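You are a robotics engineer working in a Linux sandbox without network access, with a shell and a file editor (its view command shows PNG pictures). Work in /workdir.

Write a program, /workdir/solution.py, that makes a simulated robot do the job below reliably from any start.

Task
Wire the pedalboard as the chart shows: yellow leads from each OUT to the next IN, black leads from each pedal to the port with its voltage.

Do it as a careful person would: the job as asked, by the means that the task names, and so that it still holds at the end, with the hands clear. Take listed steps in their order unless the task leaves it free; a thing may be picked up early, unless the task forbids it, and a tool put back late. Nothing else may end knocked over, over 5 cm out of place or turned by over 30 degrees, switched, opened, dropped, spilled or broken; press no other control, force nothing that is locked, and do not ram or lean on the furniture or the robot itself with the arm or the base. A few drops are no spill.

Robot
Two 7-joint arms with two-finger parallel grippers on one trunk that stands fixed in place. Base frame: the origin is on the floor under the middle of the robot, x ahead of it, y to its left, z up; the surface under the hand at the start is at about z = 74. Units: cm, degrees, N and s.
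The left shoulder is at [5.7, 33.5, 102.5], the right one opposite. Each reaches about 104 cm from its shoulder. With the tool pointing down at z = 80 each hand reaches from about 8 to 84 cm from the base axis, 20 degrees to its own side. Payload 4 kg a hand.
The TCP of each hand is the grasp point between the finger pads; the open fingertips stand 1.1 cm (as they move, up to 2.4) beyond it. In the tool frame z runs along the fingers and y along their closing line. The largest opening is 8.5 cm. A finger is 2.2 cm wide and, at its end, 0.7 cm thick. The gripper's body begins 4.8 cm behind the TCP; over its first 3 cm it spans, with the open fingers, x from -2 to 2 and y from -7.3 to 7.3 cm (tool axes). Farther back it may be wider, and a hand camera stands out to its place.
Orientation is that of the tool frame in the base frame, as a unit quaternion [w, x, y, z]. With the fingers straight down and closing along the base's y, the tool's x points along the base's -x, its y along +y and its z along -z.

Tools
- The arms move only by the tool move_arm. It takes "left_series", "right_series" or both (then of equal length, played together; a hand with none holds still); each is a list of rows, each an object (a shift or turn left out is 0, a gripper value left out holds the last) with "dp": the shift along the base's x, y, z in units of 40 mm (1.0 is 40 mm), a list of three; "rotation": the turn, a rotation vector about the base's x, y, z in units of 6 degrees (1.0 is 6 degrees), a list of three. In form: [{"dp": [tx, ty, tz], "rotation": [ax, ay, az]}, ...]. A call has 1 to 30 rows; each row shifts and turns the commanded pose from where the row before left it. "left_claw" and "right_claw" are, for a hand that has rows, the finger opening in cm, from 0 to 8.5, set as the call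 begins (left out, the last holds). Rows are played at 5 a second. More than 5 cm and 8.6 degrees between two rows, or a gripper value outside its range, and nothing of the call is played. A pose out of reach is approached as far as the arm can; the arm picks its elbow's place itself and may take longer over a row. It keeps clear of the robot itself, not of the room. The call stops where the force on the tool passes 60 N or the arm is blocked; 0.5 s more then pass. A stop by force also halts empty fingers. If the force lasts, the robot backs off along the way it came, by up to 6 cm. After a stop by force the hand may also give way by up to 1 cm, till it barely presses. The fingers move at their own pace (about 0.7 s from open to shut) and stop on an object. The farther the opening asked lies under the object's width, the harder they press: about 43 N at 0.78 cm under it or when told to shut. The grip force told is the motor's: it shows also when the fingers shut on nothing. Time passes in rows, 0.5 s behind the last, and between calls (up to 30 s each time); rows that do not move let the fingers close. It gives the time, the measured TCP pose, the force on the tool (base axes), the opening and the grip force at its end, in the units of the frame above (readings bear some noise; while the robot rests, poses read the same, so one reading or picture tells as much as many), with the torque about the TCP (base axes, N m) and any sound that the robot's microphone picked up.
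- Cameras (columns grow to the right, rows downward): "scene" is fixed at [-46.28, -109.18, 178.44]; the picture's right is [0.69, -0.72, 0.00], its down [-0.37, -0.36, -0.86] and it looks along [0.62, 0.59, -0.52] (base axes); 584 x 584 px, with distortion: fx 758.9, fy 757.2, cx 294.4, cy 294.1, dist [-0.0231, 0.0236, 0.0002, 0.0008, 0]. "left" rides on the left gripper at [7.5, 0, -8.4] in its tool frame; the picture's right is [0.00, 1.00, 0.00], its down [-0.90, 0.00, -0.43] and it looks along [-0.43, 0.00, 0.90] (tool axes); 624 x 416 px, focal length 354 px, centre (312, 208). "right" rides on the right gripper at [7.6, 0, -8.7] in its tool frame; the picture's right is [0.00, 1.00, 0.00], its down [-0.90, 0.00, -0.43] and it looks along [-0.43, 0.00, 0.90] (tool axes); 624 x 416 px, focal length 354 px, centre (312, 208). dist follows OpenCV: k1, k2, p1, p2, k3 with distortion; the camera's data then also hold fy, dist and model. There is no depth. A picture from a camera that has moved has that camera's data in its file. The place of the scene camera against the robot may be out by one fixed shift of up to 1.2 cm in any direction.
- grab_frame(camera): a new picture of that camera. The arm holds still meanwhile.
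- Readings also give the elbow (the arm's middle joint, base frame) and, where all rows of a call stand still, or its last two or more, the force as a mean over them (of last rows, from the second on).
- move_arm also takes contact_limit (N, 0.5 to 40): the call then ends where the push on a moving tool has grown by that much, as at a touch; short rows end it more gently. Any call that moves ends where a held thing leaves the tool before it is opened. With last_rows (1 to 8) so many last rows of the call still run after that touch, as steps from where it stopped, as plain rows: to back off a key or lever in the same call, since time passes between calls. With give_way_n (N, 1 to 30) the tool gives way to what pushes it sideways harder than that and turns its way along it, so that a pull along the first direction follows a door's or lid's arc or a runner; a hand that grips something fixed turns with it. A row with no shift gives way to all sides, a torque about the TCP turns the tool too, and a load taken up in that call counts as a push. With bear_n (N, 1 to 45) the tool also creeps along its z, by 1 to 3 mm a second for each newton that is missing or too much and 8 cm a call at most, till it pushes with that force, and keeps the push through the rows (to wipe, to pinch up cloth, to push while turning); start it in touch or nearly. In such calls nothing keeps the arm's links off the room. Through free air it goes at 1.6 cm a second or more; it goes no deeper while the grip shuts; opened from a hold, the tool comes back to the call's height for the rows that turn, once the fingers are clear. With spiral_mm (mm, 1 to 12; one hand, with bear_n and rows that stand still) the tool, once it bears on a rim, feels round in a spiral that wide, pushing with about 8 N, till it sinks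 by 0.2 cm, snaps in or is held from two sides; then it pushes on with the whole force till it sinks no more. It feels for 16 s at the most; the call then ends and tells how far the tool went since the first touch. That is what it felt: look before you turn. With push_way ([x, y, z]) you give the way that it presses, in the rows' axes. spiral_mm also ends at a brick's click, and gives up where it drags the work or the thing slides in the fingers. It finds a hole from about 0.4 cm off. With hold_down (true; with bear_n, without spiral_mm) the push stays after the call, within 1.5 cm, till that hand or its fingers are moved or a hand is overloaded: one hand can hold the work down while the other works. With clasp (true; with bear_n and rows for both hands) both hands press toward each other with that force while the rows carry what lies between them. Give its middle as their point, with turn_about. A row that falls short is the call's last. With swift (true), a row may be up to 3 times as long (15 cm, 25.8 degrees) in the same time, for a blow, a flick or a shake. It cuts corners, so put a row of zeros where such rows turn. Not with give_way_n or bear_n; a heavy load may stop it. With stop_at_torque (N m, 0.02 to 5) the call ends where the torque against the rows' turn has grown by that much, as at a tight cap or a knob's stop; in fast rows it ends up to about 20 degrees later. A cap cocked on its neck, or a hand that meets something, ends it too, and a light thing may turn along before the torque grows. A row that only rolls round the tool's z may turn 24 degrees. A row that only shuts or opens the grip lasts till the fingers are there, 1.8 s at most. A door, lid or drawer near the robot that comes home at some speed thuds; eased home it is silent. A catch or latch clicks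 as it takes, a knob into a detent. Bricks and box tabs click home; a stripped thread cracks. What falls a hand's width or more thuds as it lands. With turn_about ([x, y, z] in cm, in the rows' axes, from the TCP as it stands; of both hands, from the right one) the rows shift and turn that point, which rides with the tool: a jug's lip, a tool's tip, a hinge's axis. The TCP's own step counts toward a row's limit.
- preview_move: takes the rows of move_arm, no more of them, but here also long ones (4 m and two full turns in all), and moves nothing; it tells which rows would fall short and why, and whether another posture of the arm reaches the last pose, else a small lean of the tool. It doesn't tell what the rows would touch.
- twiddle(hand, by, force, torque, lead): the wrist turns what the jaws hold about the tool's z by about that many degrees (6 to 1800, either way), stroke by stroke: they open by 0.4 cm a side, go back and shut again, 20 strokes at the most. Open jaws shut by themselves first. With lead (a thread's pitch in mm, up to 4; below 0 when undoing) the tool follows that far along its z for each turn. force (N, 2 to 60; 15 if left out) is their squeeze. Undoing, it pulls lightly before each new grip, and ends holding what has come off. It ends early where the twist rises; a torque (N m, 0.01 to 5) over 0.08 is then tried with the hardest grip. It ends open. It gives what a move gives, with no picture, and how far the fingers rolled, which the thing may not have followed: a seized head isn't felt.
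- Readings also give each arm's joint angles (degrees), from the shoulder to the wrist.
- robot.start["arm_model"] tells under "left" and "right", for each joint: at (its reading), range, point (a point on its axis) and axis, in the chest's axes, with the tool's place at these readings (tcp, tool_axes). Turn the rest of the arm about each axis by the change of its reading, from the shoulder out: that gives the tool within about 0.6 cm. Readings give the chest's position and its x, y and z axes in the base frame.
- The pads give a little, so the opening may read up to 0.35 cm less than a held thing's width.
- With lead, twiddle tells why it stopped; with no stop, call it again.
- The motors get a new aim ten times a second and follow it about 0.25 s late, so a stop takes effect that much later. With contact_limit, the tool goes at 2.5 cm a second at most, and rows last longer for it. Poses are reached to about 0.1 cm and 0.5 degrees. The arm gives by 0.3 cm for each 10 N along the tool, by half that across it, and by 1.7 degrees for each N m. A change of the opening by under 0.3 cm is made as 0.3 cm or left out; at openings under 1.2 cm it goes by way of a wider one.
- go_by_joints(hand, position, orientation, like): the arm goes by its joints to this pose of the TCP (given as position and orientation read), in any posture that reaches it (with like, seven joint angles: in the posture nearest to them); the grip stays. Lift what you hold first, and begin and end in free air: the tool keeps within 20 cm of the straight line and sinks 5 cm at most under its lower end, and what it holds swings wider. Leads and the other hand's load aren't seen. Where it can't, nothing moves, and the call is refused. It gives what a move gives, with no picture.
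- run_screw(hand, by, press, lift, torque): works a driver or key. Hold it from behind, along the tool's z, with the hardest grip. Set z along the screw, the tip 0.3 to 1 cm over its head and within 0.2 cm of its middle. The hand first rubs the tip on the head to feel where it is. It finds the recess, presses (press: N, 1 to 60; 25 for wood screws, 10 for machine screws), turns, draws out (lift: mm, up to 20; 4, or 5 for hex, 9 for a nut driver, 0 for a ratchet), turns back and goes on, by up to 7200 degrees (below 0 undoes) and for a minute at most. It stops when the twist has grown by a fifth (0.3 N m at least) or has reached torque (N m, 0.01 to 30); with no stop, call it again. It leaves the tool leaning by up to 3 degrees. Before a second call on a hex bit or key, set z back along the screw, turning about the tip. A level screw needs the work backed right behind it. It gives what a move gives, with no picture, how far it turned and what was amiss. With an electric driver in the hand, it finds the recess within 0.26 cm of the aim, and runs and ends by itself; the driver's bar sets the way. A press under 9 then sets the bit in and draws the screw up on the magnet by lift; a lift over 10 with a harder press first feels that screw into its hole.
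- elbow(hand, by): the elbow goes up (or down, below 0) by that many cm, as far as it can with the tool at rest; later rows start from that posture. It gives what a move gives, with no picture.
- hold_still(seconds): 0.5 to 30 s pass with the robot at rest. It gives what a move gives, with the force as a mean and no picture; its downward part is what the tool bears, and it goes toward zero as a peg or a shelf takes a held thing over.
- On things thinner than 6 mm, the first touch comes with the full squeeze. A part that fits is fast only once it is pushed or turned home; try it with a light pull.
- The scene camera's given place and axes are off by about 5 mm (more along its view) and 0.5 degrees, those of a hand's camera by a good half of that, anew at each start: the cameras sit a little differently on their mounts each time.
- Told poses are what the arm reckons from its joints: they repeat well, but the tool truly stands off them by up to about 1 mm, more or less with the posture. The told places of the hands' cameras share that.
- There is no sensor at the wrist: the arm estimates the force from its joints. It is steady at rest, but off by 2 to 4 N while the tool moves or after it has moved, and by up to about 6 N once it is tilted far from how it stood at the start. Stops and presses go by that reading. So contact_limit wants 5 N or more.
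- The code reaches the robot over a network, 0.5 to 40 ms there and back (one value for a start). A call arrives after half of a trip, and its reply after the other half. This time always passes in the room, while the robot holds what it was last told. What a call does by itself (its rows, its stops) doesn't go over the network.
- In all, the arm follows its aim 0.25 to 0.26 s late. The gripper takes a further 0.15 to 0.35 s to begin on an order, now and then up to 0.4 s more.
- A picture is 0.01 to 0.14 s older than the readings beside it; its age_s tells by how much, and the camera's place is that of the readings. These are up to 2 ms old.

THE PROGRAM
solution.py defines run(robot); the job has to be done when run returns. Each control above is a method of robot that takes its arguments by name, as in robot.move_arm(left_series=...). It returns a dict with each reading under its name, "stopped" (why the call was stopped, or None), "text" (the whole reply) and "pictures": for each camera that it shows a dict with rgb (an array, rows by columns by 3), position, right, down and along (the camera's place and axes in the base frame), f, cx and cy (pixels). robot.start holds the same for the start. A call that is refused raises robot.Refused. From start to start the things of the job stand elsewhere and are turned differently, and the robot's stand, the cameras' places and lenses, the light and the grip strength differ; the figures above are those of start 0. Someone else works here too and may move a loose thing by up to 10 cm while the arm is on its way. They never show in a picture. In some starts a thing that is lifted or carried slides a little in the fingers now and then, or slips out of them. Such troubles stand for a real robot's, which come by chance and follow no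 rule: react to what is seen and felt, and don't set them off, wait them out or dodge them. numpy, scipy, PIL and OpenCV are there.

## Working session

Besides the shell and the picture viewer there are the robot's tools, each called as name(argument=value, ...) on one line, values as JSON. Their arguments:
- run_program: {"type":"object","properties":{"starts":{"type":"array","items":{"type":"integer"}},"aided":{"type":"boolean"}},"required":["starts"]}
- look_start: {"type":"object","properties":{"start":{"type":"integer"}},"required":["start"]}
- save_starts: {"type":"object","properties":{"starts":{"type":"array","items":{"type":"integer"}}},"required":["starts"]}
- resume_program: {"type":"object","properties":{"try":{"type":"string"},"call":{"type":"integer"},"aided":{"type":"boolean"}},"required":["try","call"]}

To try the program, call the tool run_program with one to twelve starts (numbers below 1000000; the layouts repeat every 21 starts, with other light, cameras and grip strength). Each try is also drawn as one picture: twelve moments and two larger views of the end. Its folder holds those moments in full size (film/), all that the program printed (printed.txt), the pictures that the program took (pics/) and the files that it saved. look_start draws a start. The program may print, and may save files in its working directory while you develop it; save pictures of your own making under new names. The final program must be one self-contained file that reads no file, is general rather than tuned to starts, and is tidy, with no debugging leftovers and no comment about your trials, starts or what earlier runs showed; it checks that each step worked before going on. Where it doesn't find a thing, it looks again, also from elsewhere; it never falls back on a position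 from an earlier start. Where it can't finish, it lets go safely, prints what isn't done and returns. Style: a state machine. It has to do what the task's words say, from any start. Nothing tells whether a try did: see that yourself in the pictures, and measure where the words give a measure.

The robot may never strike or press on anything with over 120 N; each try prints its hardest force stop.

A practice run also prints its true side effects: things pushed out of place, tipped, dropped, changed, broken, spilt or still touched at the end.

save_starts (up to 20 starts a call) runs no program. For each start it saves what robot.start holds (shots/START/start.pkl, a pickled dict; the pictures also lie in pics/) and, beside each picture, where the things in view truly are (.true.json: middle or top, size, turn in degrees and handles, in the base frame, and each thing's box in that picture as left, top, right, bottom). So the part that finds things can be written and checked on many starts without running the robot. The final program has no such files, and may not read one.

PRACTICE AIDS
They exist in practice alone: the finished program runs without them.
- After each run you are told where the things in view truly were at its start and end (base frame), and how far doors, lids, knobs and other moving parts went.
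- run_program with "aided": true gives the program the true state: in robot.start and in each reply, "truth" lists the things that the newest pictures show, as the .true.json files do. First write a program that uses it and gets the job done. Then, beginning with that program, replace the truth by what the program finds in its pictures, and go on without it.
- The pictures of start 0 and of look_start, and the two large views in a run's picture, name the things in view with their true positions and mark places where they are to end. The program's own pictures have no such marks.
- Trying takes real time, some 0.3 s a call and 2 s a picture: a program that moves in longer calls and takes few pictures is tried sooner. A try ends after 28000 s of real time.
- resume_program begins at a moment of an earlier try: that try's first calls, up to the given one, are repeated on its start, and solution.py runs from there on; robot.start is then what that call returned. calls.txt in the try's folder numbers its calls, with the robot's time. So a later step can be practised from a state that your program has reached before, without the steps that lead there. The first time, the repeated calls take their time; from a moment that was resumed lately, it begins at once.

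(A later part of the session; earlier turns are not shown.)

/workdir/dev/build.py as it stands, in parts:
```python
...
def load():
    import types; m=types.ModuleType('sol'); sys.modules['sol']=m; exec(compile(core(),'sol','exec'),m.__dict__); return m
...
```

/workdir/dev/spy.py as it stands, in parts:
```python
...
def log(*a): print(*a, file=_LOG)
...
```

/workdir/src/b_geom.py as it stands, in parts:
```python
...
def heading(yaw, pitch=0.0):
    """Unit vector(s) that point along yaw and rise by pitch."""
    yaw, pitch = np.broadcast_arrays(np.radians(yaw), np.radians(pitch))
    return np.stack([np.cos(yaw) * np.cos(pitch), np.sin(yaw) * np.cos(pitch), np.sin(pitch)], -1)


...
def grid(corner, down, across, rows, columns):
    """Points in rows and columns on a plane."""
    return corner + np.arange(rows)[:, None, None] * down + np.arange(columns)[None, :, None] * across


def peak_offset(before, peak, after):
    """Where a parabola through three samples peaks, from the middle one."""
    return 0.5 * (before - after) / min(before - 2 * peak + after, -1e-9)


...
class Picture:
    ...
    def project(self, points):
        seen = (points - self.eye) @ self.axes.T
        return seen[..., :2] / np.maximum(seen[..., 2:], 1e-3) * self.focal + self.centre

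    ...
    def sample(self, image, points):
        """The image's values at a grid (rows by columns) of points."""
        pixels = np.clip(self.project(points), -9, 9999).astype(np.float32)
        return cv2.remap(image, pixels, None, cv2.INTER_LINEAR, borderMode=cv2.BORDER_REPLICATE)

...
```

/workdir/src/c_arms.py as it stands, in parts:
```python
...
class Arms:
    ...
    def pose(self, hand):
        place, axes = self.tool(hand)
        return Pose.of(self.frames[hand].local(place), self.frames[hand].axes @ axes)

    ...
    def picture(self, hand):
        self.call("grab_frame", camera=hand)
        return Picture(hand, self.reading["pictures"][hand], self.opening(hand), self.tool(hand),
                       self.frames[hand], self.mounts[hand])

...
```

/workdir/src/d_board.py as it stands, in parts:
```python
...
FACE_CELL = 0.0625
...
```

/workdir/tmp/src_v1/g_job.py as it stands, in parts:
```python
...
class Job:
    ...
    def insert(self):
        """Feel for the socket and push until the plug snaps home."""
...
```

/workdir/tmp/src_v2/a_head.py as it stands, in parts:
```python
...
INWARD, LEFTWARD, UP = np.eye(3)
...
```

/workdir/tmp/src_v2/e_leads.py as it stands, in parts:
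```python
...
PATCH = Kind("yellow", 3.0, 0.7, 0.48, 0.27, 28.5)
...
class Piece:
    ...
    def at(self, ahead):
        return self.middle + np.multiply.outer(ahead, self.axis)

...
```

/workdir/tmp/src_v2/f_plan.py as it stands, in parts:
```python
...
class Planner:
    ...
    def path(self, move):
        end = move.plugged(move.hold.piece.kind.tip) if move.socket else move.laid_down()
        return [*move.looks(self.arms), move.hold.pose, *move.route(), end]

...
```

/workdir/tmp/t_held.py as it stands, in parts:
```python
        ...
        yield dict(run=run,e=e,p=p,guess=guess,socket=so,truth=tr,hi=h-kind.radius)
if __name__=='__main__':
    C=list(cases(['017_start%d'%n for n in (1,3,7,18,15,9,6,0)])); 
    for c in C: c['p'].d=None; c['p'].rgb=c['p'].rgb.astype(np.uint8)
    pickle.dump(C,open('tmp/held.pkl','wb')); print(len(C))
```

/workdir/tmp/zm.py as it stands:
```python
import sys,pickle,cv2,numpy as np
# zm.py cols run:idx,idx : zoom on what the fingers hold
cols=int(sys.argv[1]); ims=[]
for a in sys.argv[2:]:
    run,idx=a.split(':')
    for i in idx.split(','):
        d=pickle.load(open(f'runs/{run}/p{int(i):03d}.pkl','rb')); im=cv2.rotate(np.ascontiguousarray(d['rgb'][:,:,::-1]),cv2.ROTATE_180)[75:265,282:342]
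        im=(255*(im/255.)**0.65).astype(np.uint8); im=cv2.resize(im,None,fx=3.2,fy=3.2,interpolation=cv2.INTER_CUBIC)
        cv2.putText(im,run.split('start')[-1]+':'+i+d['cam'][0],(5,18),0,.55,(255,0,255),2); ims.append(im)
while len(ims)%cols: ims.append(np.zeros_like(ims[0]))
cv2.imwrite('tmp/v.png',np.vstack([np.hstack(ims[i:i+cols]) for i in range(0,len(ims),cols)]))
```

View /workdir/tmp/v.png

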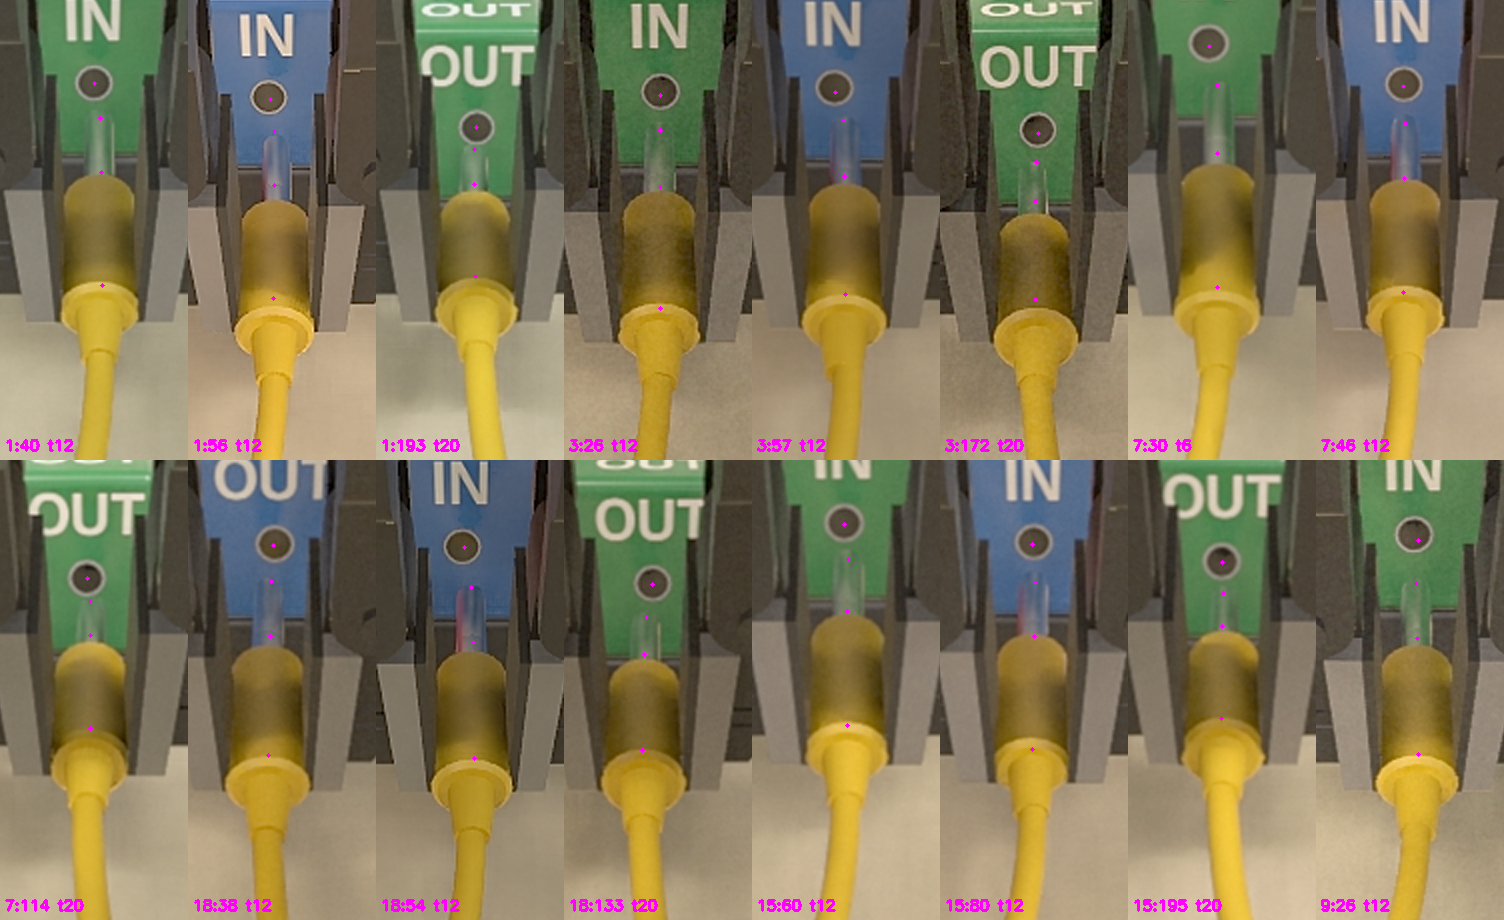

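```bash
cd /workdir; cat > tmp/t_held2.py <<'E'
import sys,re; sys.path.insert(0,'/workdir/tmp')
from dat import *
from dataclasses import replace
from scipy.optimize import least_squares
from sol import heading,UP,PATCH,peak_offset,grid,LEFTWARD,FACE_CELL
RIMS=np.array([-1.55,1.43])
def held_plug(picture, guess):
    def tops(plug, alongs, angles=np.zeros(1)):
        return plug.at(alongs)[:, None] + plug.radius * (np.outer(np.cos(angles), heading(plug.yaw, plug.pitch + 90.0))
                                                         + np.outer(np.sin(angles), heading(plug.yaw + 90.0)))
    alongs = np.arange(-3.0, 3.0, 0.04)
    red, green, blue = picture.sample(picture.rgb, tops(guess, alongs, np.linspace(-0.8, 0.8, 15))).mean(1).T + 8.0
    light = np.log(np.max([red, green, blue], axis=0))
    cues = (light, np.log(np.minimum(red, green) / blue) if guess.kind is PATCH else -light)
    rear, front = (np.maximum(np.convolve(cue, [-1, -1, -1, 0, 1, 1, 1], "same") / 3, 0.0) * (np.abs(alongs - rim) < 1.3) for cue, rim in zip(cues, RIMS))
    fit = np.sqrt(np.outer(rear, front)) * np.exp(-(alongs - alongs[:, None] - np.ptp(RIMS)) ** 2 / 2)
    a, b = np.unravel_index(fit.argmax(), fit.shape)
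    found = np.array([alongs[i] + 0.04 * peak_offset(*e[i - 1:i + 2]) for i, e in ((a, rear), (b, front))])
    pixels = picture.project(tops(guess, found))
    def moved(values):
        return replace(guess, middle=guess.at(values[0]) + 0.3 * values[0] * UP, pitch=guess.pitch + 10 * values[1])
    plug = moved(least_squares(lambda values: (picture.project(tops(moved(values), RIMS)) - pixels).ravel(), np.zeros(2)).x)
    return plug, found-RIMS, rear[a], front[b]
def mouth(picture, socket):
    points = grid(socket.mouth + 20 * FACE_CELL * (UP + LEFTWARD), -FACE_CELL * UP, -FACE_CELL * LEFTWARD, 41, 41)
    value = picture.sample(picture.rgb, points).max(-1)
    radius = np.hypot(*np.mgrid[-10:11, -10:11]) * FACE_CELL
    disc = cv2.matchTemplate(value, np.clip((radius - 0.33) / 0.1 + 0.5, 0, 1).astype(np.float32), cv2.TM_CCOEFF_NORMED)
    r,c=np.unravel_index(disc[1:-1,1:-1].argmax(),(19,19)); r+=1;c+=1
    return points[r+10,c+10]-FACE_CELL*peak_offset(*disc[r-1:r+2,c])*UP-FACE_CELL*peak_offset(*disc[r,c-1:c+2])*LEFTWARD, disc[r,c]
if __name__=='__main__':
  C=pickle.load(open('tmp/held.pkl','rb'))
  for kind in S.KINDS:
    R=[]
    for c in C:
        if c['guess'].kind!=kind: continue
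        p=c['p']; p.rgb=p.rgb.astype(np.float32); g=replace(c['guess'],kind=kind); q,f,a,b=held_plug(p,g); m,sc=mouth(p,c['socket']); t=c['truth']
        s='%s:%d %s t%.0f hi%.2f rims%s %.2f %.2f p%.1f sock%s %.2f'%(c['run'][9:],c['e']['pic'],p.hand[0],p.pose.tilt,c['hi'],f,a,b,q.pitch,(m-c['socket'].mouth)[1:],sc)
        if t and t['mouth'] is not None:
            e=(q.tip-m)-(t['tip']-t['mouth']); e0=(g.tip-c['socket'].mouth)-(t['tip']-t['mouth']); s+=' | dp%.1f e%s e0%s'%(q.pitch-t['pitch'],e,e0); R.append([q.pitch-t['pitch'],*e,*e0,g.pitch-t['pitch']])
        if '-v' in sys.argv: print(s)
    R=np.array(R); print(kind.name,len(R),np.median(R,0),1.48*np.median(np.abs(R-np.median(R,0)),0),R.std(0))
E
python3 tmp/t_held2.py -v
```

```text
1:40 r t12 hi0.00 rims[0.11 0.05] 0.49 0.39 p-0.8 sock[-0. -0.] 0.93 | dp0.2 e[-0.11 -0.02  0.12] e0[-0.16 -0.03  0.18]
1:46 l t12 hi0.00 rims[0.19 0.09] 0.55 0.52 p-1.7 sock[0.05 0.07] 0.89 | dp-1.7 e[-0.11 -0.03 -0.01] e0[-0.2   0.03  0.17]
1:56 l t12 hi0.00 rims[-0.16 -0.33] 0.25 0.56 p-2.3 sock[0.05 0.05] 0.86 | dp-3.3 e[-0.08  0.05 -0.09] e0[0.12 0.1  0.21]
1:69 l t12 hi0.00 rims[0.12 0.02] 0.62 0.43 p-1.4 sock[ 0.05 -0.02] 0.90 | dp-2.4 e[-0.25 -0.06 -0.02] e0[-0.29 -0.01  0.09]
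1:193 r t20 hi0.00 rims[-0.04 -0.02] 0.43 0.53 p0.2 sock[-0.01 -0.01] 0.93 | dp0.2 e[ 0.07 -0.02  0.03] e0[ 0.09 -0.04  0.  ]
1:199 r t20 hi0.00 rims[-0.04 -0.23] 0.54 0.46 p-1.9 sock[0.04 0.02] 0.84 | dp-1.9 e[-0.09 -0.05 -0.09] e0[ 0.01 -0.02  0.13]
3:26 r t12 hi0.00 rims[ 0.12 -0.02] 0.51 0.47 p-2.1 sock[0.   0.08] 0.84 | dp-2.1 e[-0.21 -0.12 -0.07] e0[-0.23 -0.11  0.18]
3:48 l t12 hi0.32 rims[-0.05 -0.25] 0.53 0.59 p-0.2 sock[0.01 0.11] 0.95 | dp-4.2 e[-0.37  0.15 -0.12] e0[-0.24  0.16  0.3 ]
3:57 l t12 hi0.00 rims[-0.   -0.12] 0.33 0.55 p-2.0 sock[0.04 0.09] 0.93 | dp-2.0 e[-0.02  0.08 -0.19] e0[0.04 0.11 0.07]
3:63 l t12 hi0.37 rims[-0.08 -0.31] 0.51 0.54 p0.2 sock[ 0.13 -0.05] 0.93 | dp-3.8 e[-0.49 -0.    0.09] e0[-0.33  0.13  0.41]
3:172 r t20 hi0.00 rims[-0.19 -0.4 ] 0.64 0.41 p-1.9 sock[0.01 0.09] 0.85 | dp-1.9 e[-0.24 -0.06 -0.13] e0[-0.03 -0.05  0.2 ]
3:178 r t20 hi0.00 rims[-0.01 -0.26] 0.66 0.53 p-3.1 sock[0.02 0.05] 0.83 | dp-4.1 e[-0.34 -0.01 -0.24] e0[-0.23  0.02  0.07]
7:30 r t6 hi0.00 rims[-0.06 -0.17] 0.16 0.51 p-1.9 sock[0.01 0.07] 0.93 | dp-1.9 e[-0.03  0.05 -0.13] e0[0.07 0.07 0.1 ]
7:40 l t12 hi0.00 rims[-0.17 -0.31] 0.21 0.55 p-1.8 sock[-0.06  0.12] 0.95 | dp-1.8 e[-0.06 -0.02 -0.26] e0[ 0.14 -0.08  0.08]
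7:46 l t12 hi0.00 rims[0.17 0.07] 0.50 0.53 p-1.7 sock[-0.01  0.04] 0.94 | dp-1.7 e[-0.05 -0.04 -0.21] e0[-0.12 -0.05 -0.05]
7:52 l t12 hi0.00 rims[-0.18 -0.24] 0.29 0.51 p-0.6 sock[-0.01  0.03] 0.93 | dp-2.6 e[-0.01  0.04 -0.11] e0[0.15 0.03 0.01]
7:114 r t20 hi0.00 rims[-0.29 -0.03] 0.23 0.55 p3.2 sock[ 0.01 -0.01] 0.95 | dp3.2 e[-0.3   0.03  0.4 ] e0[-0.2   0.04  0.17]
7:124 r t20 hi0.00 rims[-0.28 -0.5 ] 0.73 0.43 p-1.8 sock[ 0.06 -0.01] 0.91 | dp-1.8 e[-0.14 -0.02 -0.11] e0[0.13 0.04 0.13]
18:38 r t12 hi0.00 rims[-0.02 -0.17] 0.36 0.56 p-1.8 sock[-0.05  0.04] 0.94 | dp-1.8 e[-0.03 -0.01 -0.11] e0[ 0.05 -0.06  0.12]
18:48 r t12 hi0.00 rims[ 0.04 -0.08] 0.32 0.44 p-1.5 sock[-0.02  0.01] 0.92 | dp-1.5 e[-0.    0.03 -0.06] e0[0.02 0.01 0.1 ]
18:54 l t12 hi0.00 rims[-0.03 -0.16] 0.38 0.56 p-1.9 sock[0.06 0.  ] 0.89 | dp-1.9 e[-0.13 -0.01 -0.07] e0[-0.04  0.05  0.11]
18:63 l t12 hi0.00 rims[0.21 0.15] 0.49 0.40 p-1.0 sock[-0.02 -0.02] 0.90 | dp-1.0 e[-0.11  0.01  0.04] e0[-0.24 -0.01  0.08]
18:133 r t20 hi0.00 rims[ 0.03 -0.17] 0.45 0.40 p-2.0 sock[0.   0.03] 0.90 | dp-2.0 e[-0.03 -0.05 -0.15] e0[ 0.03 -0.04  0.08]
18:139 r t20 hi0.00 rims[ 0.03 -0.19] 0.51 0.48 p-2.3 sock[ 0.01 -0.02] 0.88 | dp-2.3 e[-0.16 -0.01 -0.07] e0[-0.09  0.    0.13]
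15:60 r t12 hi0.00 rims[ 0.08 -0.02] 0.48 0.37 p-1.3 sock[0.01 0.02] 0.94 | dp-0.3 e[-0.11  0.02  0.07] e0[-0.12  0.03  0.2 ]
15:70 r t12 hi0.00 rims[-0.13 -0.15] 0.41 0.54 p-0.3 sock[ 0.01 -0.  ] 0.98 | dp-2.3 e[-0.23 -0.03 -0.01] e0[-0.13 -0.02  0.02]
15:80 l t12 hi0.00 rims[0.28 0.18] 0.50 0.49 p-1.9 sock[-0.05  0.04] 0.95 | dp-1.9 e[-0.1  -0.   -0.01] e0[-0.25 -0.05  0.14]
15:90 l t12 hi0.00 rims[-0.15 -0.18] 0.35 0.48 p-0.3 sock[-0.03 -0.01] 0.94 | dp-2.3 e[-0.07 -0.01 -0.06] e0[ 0.05 -0.04 -0.02]
15:195 r t20 hi0.00 rims[0.03 0.09] 0.37 0.42 p0.4 sock[0.01 0.03] 0.93 | dp0.4 e[-0.06 -0.02  0.14] e0[-0.1  -0.01  0.11]
15:205 r t20 hi0.00 rims[-0.   -0.23] 0.45 0.41 p-2.3 sock[ 0.06 -0.02] 0.90 | dp-2.3 e[-0.27 -0.   -0.09] e0[-0.18  0.05  0.1 ]
9:26 r t12 hi0.00 rims[-0.01 -0.15] 0.44 0.38 p-2.0 sock[0.1  0.13] 0.87 | dp-1.0 e[-0.06 -0.   -0.15] e0[0.01 0.09 0.18]
9:36 l t12 hi0.58 rims[-0.4  -0.63] 0.33 0.61 p2.2 sock[ 0.04 -0.  ] 0.71 | dp-5.8 e[-0.5  -0.1   0.04] e0[-0.11 -0.06  0.51]
9:45 l t20 hi0.00 rims[-0.1  -0.19] 0.45 0.45 p-0.8 sock[0.02 0.15] 0.82 | dp-0.8 e[-0.01 -0.04 -0.27] e0[ 0.1  -0.02 -0.02]
9:51 l t12 hi0.00 rims[ 0.1  -0.01] 0.53 0.48 p-1.7 sock[-0.04  0.13] 0.73 | dp-1.7 e[-0.1   0.02 -0.24] e0[-0.12 -0.02  0.02]
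9:57 l t12 hi0.00 rims[-0.2  -0.33] 0.23 0.48 p-1.6 sock[-0.03  0.11] 0.82 | dp-1.6 e[-0.01  0.07 -0.21] e0[0.2  0.04 0.11]
9:142 r t20 hi0.00 rims[0.04 0.06] 0.47 0.44 p0.5 sock[0.14 0.08] 0.91 | dp0.5 e[-0.08 -0.14  0.11] e0[-0.11 -0.    0.17]
6:32 l t12 hi0.00 rims[ 0.2  -0.36] 0.26 0.40 p-8.3 sock[0. 0.] 0.96 | dp-8.3 e[-0.01 -0.09 -0.6 ] e0[ 0.15 -0.09  0.08]
6:42 l t12 hi0.00 rims[0.24 0.15] 0.47 0.50 p-1.5 sock[-0.01 -0.04] 0.96 | dp-1.5 e[-0.31  0.04 -0.05] e0[-0.44  0.04 -0.01]
6:48 l t12 hi0.00 rims[ 0.28 -0.25] 0.27 0.53 p-7.5 sock[ 0.   -0.05] 0.97 | dp-7.5 e[ 0.11  0.02 -0.49] e0[0.19 0.02 0.09]
6:54 l t6 hi0.00 rims[0.16 0.06] 0.35 0.55 p-2.3 sock[ 0.03 -0.06] 0.94 | dp-2.3 e[-0.09 -0.01 -0.07] e0[-0.15  0.02  0.02]
0:30 l t28 hi0.00 rims[-0.17 -0.11] 0.27 0.40 p0.9 sock[ 0.01 -0.05] 0.96 | dp0.9 e[ 0.   -0.01  0.22] e0[0.08 0.01 0.14]
0:79 l t12 hi0.00 rims[-0.01 -0.19] 0.47 0.47 p-2.8 sock[0.01 0.  ] 0.97 | dp-2.8 e[-0.02 -0.05 -0.11] e0[ 0.08 -0.03  0.13]
0:114 l t12 hi0.00 rims[-0.01 -0.13] 0.48 0.49 p-1.7 sock[-0.01 -0.03] 0.95 | dp-1.7 e[ 0.1  -0.01 -0.1 ] e0[ 0.16 -0.02  0.03]
0:278 l t12 hi0.00 rims[ 0.02 -0.15] 0.45 0.48 p-2.7 sock[-0.03 -0.01] 0.95 | dp-2.7 e[-0.01  0.01 -0.14] e0[ 0.07 -0.02  0.07]
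yellow 44 [-1.9  -0.08 -0.01 -0.09 -0.03 -0.    0.1   0.05] [0.65 0.1  0.04 0.11 0.18 0.05 0.07 0.3 ] [1.94 0.14 0.05 0.16 0.16 0.06 0.1  0.74]
1:81 l t12 hi0.00 rims[0.21 0.11] 0.82 0.84 p-1.7 sock[-0.02  0.02] 0.92 | dp-1.7 e[-0.14  0.02  0.09] e0[-0.24 -0.    0.16]
1:87 r t12 hi-0.15 rims[ 0.01 -0.2 ] 0.67 0.59 p-11.5 sock[-0.   -0.04] 0.74 | dp-21.5 e[-0.1  -0.06 -0.71] e0[-0.01 -0.06 -0.64]
1:121 l t12 hi0.00 rims[ 0.   -0.08] 0.71 0.71 p-1.3 sock[0.04 0.09] 0.49 | dp-1.3 e[0.02 0.04 0.03] e0[0.06 0.08 0.18]
1:127 r t20 hi-0.29 rims[-0.22 -0.43] 0.42 0.42 p-10.6 sock[-0.08  0.01] 0.92
1:133 r t13 hi-0.07 rims[ 0.03 -0.09] 0.83 0.60 p-8.9 sock[-0.05  0.03] 0.77
1:139 r t12 hi0.00 rims[-0.02 -0.15] 0.61 0.59 p-2.2 sock[-0.01  0.  ] 0.73 | dp-2.2 e[-0.06 -0.08 -0.06] e0[ 0.02 -0.09  0.05]
1:181 r t12 hi-0.08 rims[ 0.05 -0.13] 0.86 0.63 p-9.9 sock[-0.   -0.01] 0.84 | dp-17.9 e[-0.12 -0.04 -0.66] e0[-0.07 -0.04 -0.57]
1:187 r t20 hi0.00 rims[ 0.04 -0.07] 0.58 0.48 p-1.2 sock[ 0.02 -0.02] 0.85 | dp-1.2 e[-0.06 -0.1  -0.03] e0[-0.04 -0.09  0.02]
3:69 l t6 hi0.00 rims[0.17 0.13] 0.70 0.78 p-1.2 sock[ 0.06 -0.13] 0.91 | dp-2.2 e[-0.02  0.03  0.09] e0[-0.13  0.09 -0.02]
3:75 r t12 hi0.00 rims[0.12 0.03] 0.73 0.60 p-1.7 sock[-0.07  0.02] 0.46 | dp-0.7 e[-0.18 -0.08  0.12] e0[-0.23 -0.15  0.19]
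3:81 r t20 hi-0.04 rims[-0.18 -0.36] 0.85 0.62 p-9.3 sock[-0.06  0.25] 0.41 | dp-1.3 e[-0.08 -0.12 -0.14] e0[ 0.11 -0.17  0.2 ]
3:103 l t12 hi0.48 rims[0.2  0.04] 0.60 0.76 p-2.5 sock[0.06 0.09] 0.83 | dp-2.5 e[-0.27  0.04  0.08] e0[-0.34  0.1   0.26]
3:113 l t20 hi0.36 rims[0.31 0.66] 0.14 0.46 p-1.9 sock[0.02 0.02] 0.67 | dp3.1 e[-0.15  0.01  0.37] e0[-0.47  0.03  0.18]
3:125 r t12 hi0.00 rims[ 0.02 -0.12] 0.75 0.77 p-2.2 sock[-0.07  0.09] 0.47 | dp-2.2 e[-0.11 -0.04  0.02] e0[-0.06 -0.11  0.22]
3:131 l t12 hi0.00 rims[ 0.08 -0.08] 0.74 0.77 p-2.8 sock[-0.03  0.2 ] 0.52 | dp-1.8 e[-0.01  0.14 -0.15] e0[0.01 0.11 0.17]
3:137 r t12 hi0.00 rims[-0.14 -0.24] 0.61 0.76 p-1.0 sock[-0.13 -0.01] 0.51
3:160 r t20 hi0.00 rims[-0.07 -0.2 ] 0.82 0.70 p-1.4 sock[-0.16  0.05] 0.62
3:166 r t12 hi0.00 rims[ 0.05 -0.09] 0.74 0.73 p-2.5 sock[0.04 0.07] 0.50
7:58 l t12 hi0.00 rims[ 0.07 -0.1 ] 0.75 0.76 p-2.9 sock[0.   0.12] 0.89 | dp-2.9 e[ 0.01  0.   -0.14] e0[0.04 0.01 0.09]
7:64 r t12 hi0.00 rims[-0.08 -0.18] 0.54 0.67 p-1.4 sock[0.05 0.02] 0.66 | dp-1.4 e[-0.09  0.02 -0.03] e0[0.02 0.06 0.08]
7:70 r t20 hi-0.52 rims[-0.28 -0.48] 0.64 0.43 p-9.1 sock[0.06 0.02] 0.71 | dp-1.1 e[-0.07  0.04 -0.06] e0[0.18 0.1  0.06]
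7:80 r t12 hi-0.27 rims[-0.13 -0.32] 0.67 0.56 p-9.9 sock[-0.03  0.07] 0.50 | dp-18.9 e[-0.03  0.07 -0.82] e0[ 0.14  0.04 -0.64]
7:90 r t12 hi-0.48 rims[-0.05 -0.23] 0.83 0.52 p-9.9 sock[-0.03 -0.13] 0.48
7:108 r t12 hi-0.32 rims[-0.26 -0.39] 0.73 0.60 p-9.4 sock[-0.03 -0.02] 0.50
18:69 l t12 hi0.00 rims[0.47 0.48] 0.76 0.75 p-0.4 sock[-0.01  0.  ] 0.93 | dp-1.4 e[ 0.08 -0.   -0.04] e0[-0.26 -0.02 -0.12]
18:75 r t12 hi0.00 rims[0.2  0.07] 0.71 0.65 p-2.3 sock[0.02 0.05] 0.64 | dp-2.3 e[ 0.01 -0.01 -0.04] e0[-0.08  0.01  0.08]
18:85 r t20 hi-0.10 rims[-0.31 -0.  ] 0.17 0.32 p-6.9 sock[-0.01  0.06] 0.68
18:99 l t12 hi0.00 rims[0.27 0.14] 0.64 0.77 p-2.3 sock[-0.   -0.05] 0.72
18:105 r t13 hi0.00 rims[0.15 0.04] 0.72 0.65 p-1.3 sock[0.06 0.01] 0.61
18:111 r t12 hi0.00 rims[ 0.03 -0.11] 0.63 0.67 p-2.1 sock[0.12 0.03] 0.32 | dp-2.1 e[ 0.06 -0.14 -0.06] e0[ 0.1  -0.02  0.07]
18:121 r t12 hi0.00 rims[0.2  0.07] 0.70 0.68 p-2.2 sock[0.09 0.04] 0.48 | dp-2.2 e[ 0.   -0.12 -0.09] e0[-0.08 -0.03  0.02]
18:127 r t20 hi0.00 rims[ 0.09 -0.06] 0.47 0.56 p-1.7 sock[ 0.02 -0.01] 0.72 | dp-1.7 e[-0.11 -0.08  0.07] e0[-0.11 -0.07  0.14]
15:100 r t20 hi0.00 rims[0.13 0.02] 0.29 0.51 p-1.4 sock[ 0.   -0.02] 0.97 | dp-1.4 e[-0.04 -0.02  0.05] e0[-0.08 -0.02  0.06]
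15:118 r t12 hi-0.25 rims[ 0.09 -0.09] 0.66 0.49 p-10.9 sock[0.   0.02] 0.74 | dp-19.9 e[-0.18 -0.03 -0.74] e0[-0.16 -0.02 -0.64]
15:128 r t20 hi0.33 rims[0.22 0.11] 0.68 0.48 p-1.3 sock[-0.06 -0.01] 0.71 | dp-2.3 e[ 0.2   0.04 -0.23] e0[ 0.1  -0.02 -0.21]
15:142 r t12 hi0.00 rims[0.19 0.02] 0.73 0.73 p-2.8 sock[-0.02 -0.02] 0.91
15:152 r t12 hi-0.12 rims[ 0.1  -0.03] 0.62 0.51 p-10.8 sock[-0.06  0.  ] 0.80
15:165 r t20 hi0.00 rims[ 0.02 -0.11] 0.35 0.46 p-1.5 sock[-0.05 -0.01] 0.77 | dp-1.5 e[-0.16  0.01  0.1 ] e0[-0.13 -0.04  0.17]
15:215 r t6 hi0.15 rims[0.03 0.01] 0.52 0.64 p-0.2 sock[-0.03 -0.01] 0.57 | dp-1.2 e[ 0.09 -0.01 -0.02] e0[ 0.07 -0.04 -0.02]
15:248 r t12 hi0.34 rims[0.1  0.11] 0.56 0.72 p-0.0 sock[ 0.01 -0.02] 0.86
15:258 r t12 hi0.00 rims[-0.02 -0.17] 0.60 0.66 p-2.4 sock[0.03 0.05] 0.68 | dp-2.4 e[-0.11 -0.05 -0.05] e0[-0.03 -0.03  0.12]
9:63 l t12 hi0.00 rims[ 0.05 -0.08] 0.67 0.62 p-1.9 sock[-0.11  0.  ] 0.42 | dp-1.9 e[-0.06  0.15 -0.03] e0[-0.03  0.04  0.07]
9:73 l t12 hi0.00 rims[ 0.01 -0.17] 0.66 0.48 p-2.9 sock[0.02 0.01] 0.45 | dp-2.9 e[-0.13  0.   -0.02] e0[-0.06  0.02  0.12]
9:122 l t20 hi0.00 rims[ 0.04 -0.13] 0.44 0.49 p-2.3 sock[0.02 0.05] 0.40
9:132 l t12 hi0.00 rims[0.27 0.15] 0.56 0.59 p-1.9 sock[-0.09  0.13] 0.33
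6:60 l t12 hi0.00 rims[0.28 0.18] 0.58 0.66 p-1.7 sock[ 0.03 -0.12] 0.95 | dp-2.7 e[-0.2  -0.01  0.11] e0[-0.36  0.01  0.02]
6:98 l t20 hi-0.05 rims[-0.2  -0.42] 0.65 0.46 p-11.1 sock[-0.04 -0.02] 0.50 | dp-21.1 e[-0.08  0.07 -0.84] e0[ 0.12  0.03 -0.77]
6:125 l t6 hi0.00 rims[-0.09 -0.2 ] 0.44 0.61 p-1.8 sock[ 0.73 -1.3 ] 0.38 | dp-1.8 e[ 0.02 -0.74  1.21] e0[ 0.14 -0.01  0.02]
6:185 l t12 hi-0.21 rims[-0.14 -0.36] 0.76 0.65 p-10.4 sock[-0.17  0.9 ] 0.26
6:211 l t6 hi0.24 rims[0.11 0.05] 0.48 0.77 p-1.6 sock[-0.15 -0.1 ] 0.41
6:229 l t12 hi0.00 rims[0.4 0.3] 0.48 0.53 p-1.9 sock[-0.04  0.04] 0.66 | dp-1.9 e[-0.05  0.09  0.05] e0[-0.3   0.04  0.1 ]
6:256 l t12 hi0.00 rims[-0.29 -0.45] 0.44 0.69 p-2.3 sock[-0.1  -0.01] 0.65 | dp-2.3 e[ 0.04  0.1  -0.09] e0[0.32 0.01 0.08]
0:172 l t12 hi0.00 rims[ 0.1  -0.07] 0.76 0.75 p-2.8 sock[0.01 0.  ] 0.97 | dp-2.8 e[0.08 0.02 0.  ] e0[0.09 0.03 0.13]
0:182 l t12 hi0.00 rims[ 0.01 -0.04] 0.70 0.61 p-0.5 sock[-0.05 -0.05] 0.65 | dp-2.5 e[-0.    0.05 -0.03] e0[ 0.01  0.   -0.04]
0:232 r t12 hi0.00 rims[0.16 0.03] 0.73 0.56 p-2.1 sock[-0.08  0.  ] 0.68 | dp-2.1 e[-0.09  0.06  0.03] e0[-0.15 -0.02  0.11]
0:250 l t20 hi0.00 rims[-0.42 -0.1 ] 0.14 0.40 p4.5 sock[-0.08  0.07] 0.45 | dp13.5 e[-0.05  0.08  0.31] e0[0.12 0.   0.24]
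0:296 l t20 hi0.00 rims[-0.69  0.06] 0.28 0.50 p10.9 sock[-0.    0.05] 0.95 | dp10.9 e[-0.24  0.    0.44] e0[-0.03  0.    0.1 ]
0:306 l t6 hi0.46 rims[ 0.42 -0.04] 0.83 0.62 p-2.6 sock[ 0.03 -0.01] 0.75 | dp-2.6 e[ 0.1  -0.11 -0.1 ] e0[-0.02 -0.08  0.3 ]
black 41 [-2.11 -0.06  0.   -0.03 -0.03 -0.    0.08  0.06] [0.91 0.1  0.06 0.12 0.15 0.05 0.12 0.33] [6.94 0.1  0.13 0.34 0.16 0.06 0.26 6.3 ]
```

```bash
cd /workdir; python3 tmp/zm.py 8 017_start6:32,48 017_start7:114 017_start15:195 017_start18:85 017_start0:250,296,306
```

```text
(no output)
```

View /workdir/tmp/v.png

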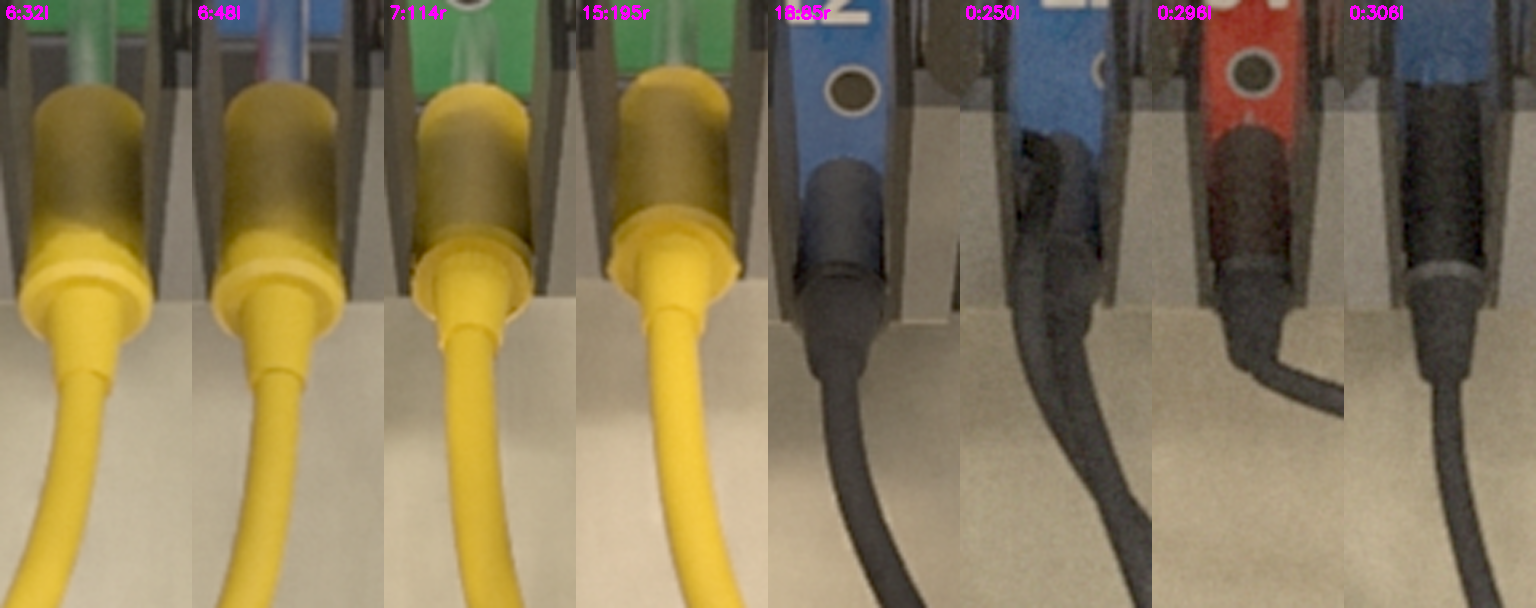

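```bash
cd /workdir; python3 tmp/lg.py 017_start15 5-7 | grep -A7 '^S[0-9]' | grep -v '^#' | cut -c1-140; for a in "017_start7 12" "017_start1 24"; do python3 tmp/lg.py $a | grep -v pic | sed -n '1,/SURVEY/p' | cut -c1-200 | head -12; done; python3 tmp/sv.py 017_start15:2,6,7,10,27,28,29,32 017_start7:12,16 017_start1:24,28
```

```text
S5 edges [-20.8  56.9 -62.7] ok=False
      yellow Plug(-11.77 51.47 0.70 y95 p0 m0.98) Plug(-9.60 18.69 0.70 y-87 p0 m0.98)
      yellow Plug(-11.27 6.33 0.70 y-81 p0 m0.98) Plug(-16.29 38.70 0.70 y99 p0 m0.99)
      yellow Plug(-12.28 -22.79 0.70 y86 p0 m0.98) Plug(-14.66 -55.29 0.70 y-95 p0 m0.95)
      black Plug(-13.97 -15.36 0.55 y93 p0 m0.96) Plug(-12.03 -52.23 0.55 y-87 p0 m0.90)
      black Plug(-9.14 -54.89 0.55 y-104 p0 m0.80) Plug(-5.03 -18.55 0.55 y84 p0 m0.97)
      black Plug(-9.40 -19.78 0.55 y97 p0 m0.94) Plug(-9.24 -56.56 0.17 y-101 p0 m0.00)
--
S6 edges [-20.8  56.9 -62.7] ok=False
      yellow green IN(-1.55 -11.58 4.10 y0 p0 m1.00) Plug(-19.99 11.03 0.70 y104 p0 m0.97)
      yellow Plug(-11.79 51.40 0.70 y94 p0 m0.98) Plug(-9.51 18.76 0.70 y-87 p0 m0.98)
      yellow Plug(-14.73 -55.42 0.70 y-95 p0 m0.95) Plug(-12.26 -22.79 0.70 y86 p0 m0.97)
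      black Plug(-13.97 -15.31 0.55 y93 p0 m0.96) Plug(-12.01 -52.24 0.55 y-87 p0 m0.90)
      black Plug(-8.79 -55.19 0.55 y-96 p0 m0.85) Plug(-5.02 -18.56 0.55 y84 p0 m0.96)
      black Plug(-9.37 -19.79 0.55 y97 p0 m0.94) Plug(-8.98 -56.57 0.17 y-101 p0 m0.00)
MOVE 7 right yellow Plug(-19.99 11.03 0.70 y104 p0 m0.97) tilt12 turn0 roll0 -> blue OUT (-12 10 y52) (-8 10 y0) (-6 10 y0)
--
S7 edges [-20.8  56.9 -62.7] ok=False
      yellow Plug(-9.52 18.83 0.70 y-86 p0 m0.98) Plug(-11.78 51.38 0.70 y95 p0 m0.98)
      yellow Plug(-14.68 -55.29 0.70 y-95 p0 m0.94) Plug(-12.25 -22.76 0.70 y86 p0 m0.98)
      black Plug(-12.01 -52.19 0.55 y-87 p0 m0.90) Plug(-13.99 -15.31 0.55 y94 p0 m0.96)
      black Plug(-9.04 -54.60 0.55 y-103 p0 m0.82) Plug(-5.03 -18.53 0.55 y84 p0 m0.96)
      black Plug(-9.38 -19.72 0.55 y98 p0 m0.94) Plug(-9.06 -56.50 0.17 y-100 p0 m0.00)
MOVE 12 right black Plug(-12.04 -18.15 0.55 y-92 p0 m0.91) tilt0 turn0 roll17 -> lay (-16 -17 y-103) (-16 -17 y-103)
#250 t=359.2 l[-28.46 50.78 36.16] [-1 5 0] op1.95 F[0 -2 1] r[-22.49 -17.66 13.42] [-92 0 17] op1.95 F[0 -2 0]
#252 t=360.3 l[-28.46 50.78 36.16] [-1 5 0] op1.95 F[0 -1 1] r[-14.39 -17.93 9.54] [-92 0 17] op1.95 F[1 -2 0]
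   seen Plug(-11.95 -18.23 0.55 y-92 p0 m0.86)
#254 t=361.6 r[-12.66 -18.02 4.52] [-92 0 17] op1.95 F[1 -1 2]
#255 t=364.3 r[-12.67 -18.06 2.62] [-92 0 17] op1.95 F[0 0 5] {cl: 6.0}
#256 t=365.0 r[-12.65 -18.08 2.69] [-92 0 17] op1.95 F[1 -1 2]
#257 t=366.3 r[-12.65 -18.08 2.7 ] [-92 0 17] op1.11 F[1 -1 1]
#258 t=367.8 r[-16.33 -17.23 8.52] [-103 0 0] op0.00 F[2 -2 -1]  STOP stopped in row 6 (right hand): the held thing left the tool
CARRY -> LET_GO cpu 0.0 SETBACK
#259 t=368.9 r[-16.3 -17.23 8.54] [-103 0 0] op1.89 F[2 -1 0]
#260 t=370.6 r[-18.24 -17.3 17.53] [-103 0 1] op1.89 F[1 -2 0]
MOVE 24 right black Plug(-13.60 -30.46 0.55 y-88 p0 m0.92) tilt0 turn0 roll17 -> lay (-9 -31 y-87) (-9 -31 y-87)
#448 t=704.3 l[-28.91 50.79 36.14] [0 5 0] op1.96 F[1 -1 1] r[-24.07 -30.71 13.35] [-88 0 17] op1.96 F[-1 0 -1]
#450 t=706.2 l[-28.88 50.79 36.05] [0 5 0] op1.96 F[1 -1 2] r[-15.92 -30.39 9.74] [-88 0 17] op1.96 F[0 -2 0]
   seen Plug(-13.67 -30.47 0.55 y-89 p0 m0.86)
#452 t=707.6 r[-14.35 -30.31 4.41] [-89 0 17] op1.96 F[-2 0 2]
#453 t=710.2 r[-14.4 -30.36 2.74] [-89 0 17] op1.96 F[-1 -1 7] {cl: 6.0}
#454 t=710.9 r[-14.43 -30.33 2.8 ] [-89 0 17] op1.96 F[-1 1 -1]
#455 t=712.8 r[-14.24 -30.18 3.28] [-89 0 17] op0.00 F[0 -2 1]  STOP stopped in row 1 (right hand): the held thing left the tool
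GRASP -> LET_GO cpu 0.0 SETBACK
#456 t=713.9 r[-14.24 -30.19 3.28] [-89 0 17] op1.88 F[0 -2 1]
#457 t=716.4 r[-16.2 -30.2 12.13] [-89 0 17] op1.88 F[-1 0 0]
#458 t=720.3 l[-25.06 18.29 40.98] [0 8 0] op1.96 F[0 -1 0] r[-25.05 -27.77 41.04] [0 8 0] op1.88 F[0 0 -1]
```

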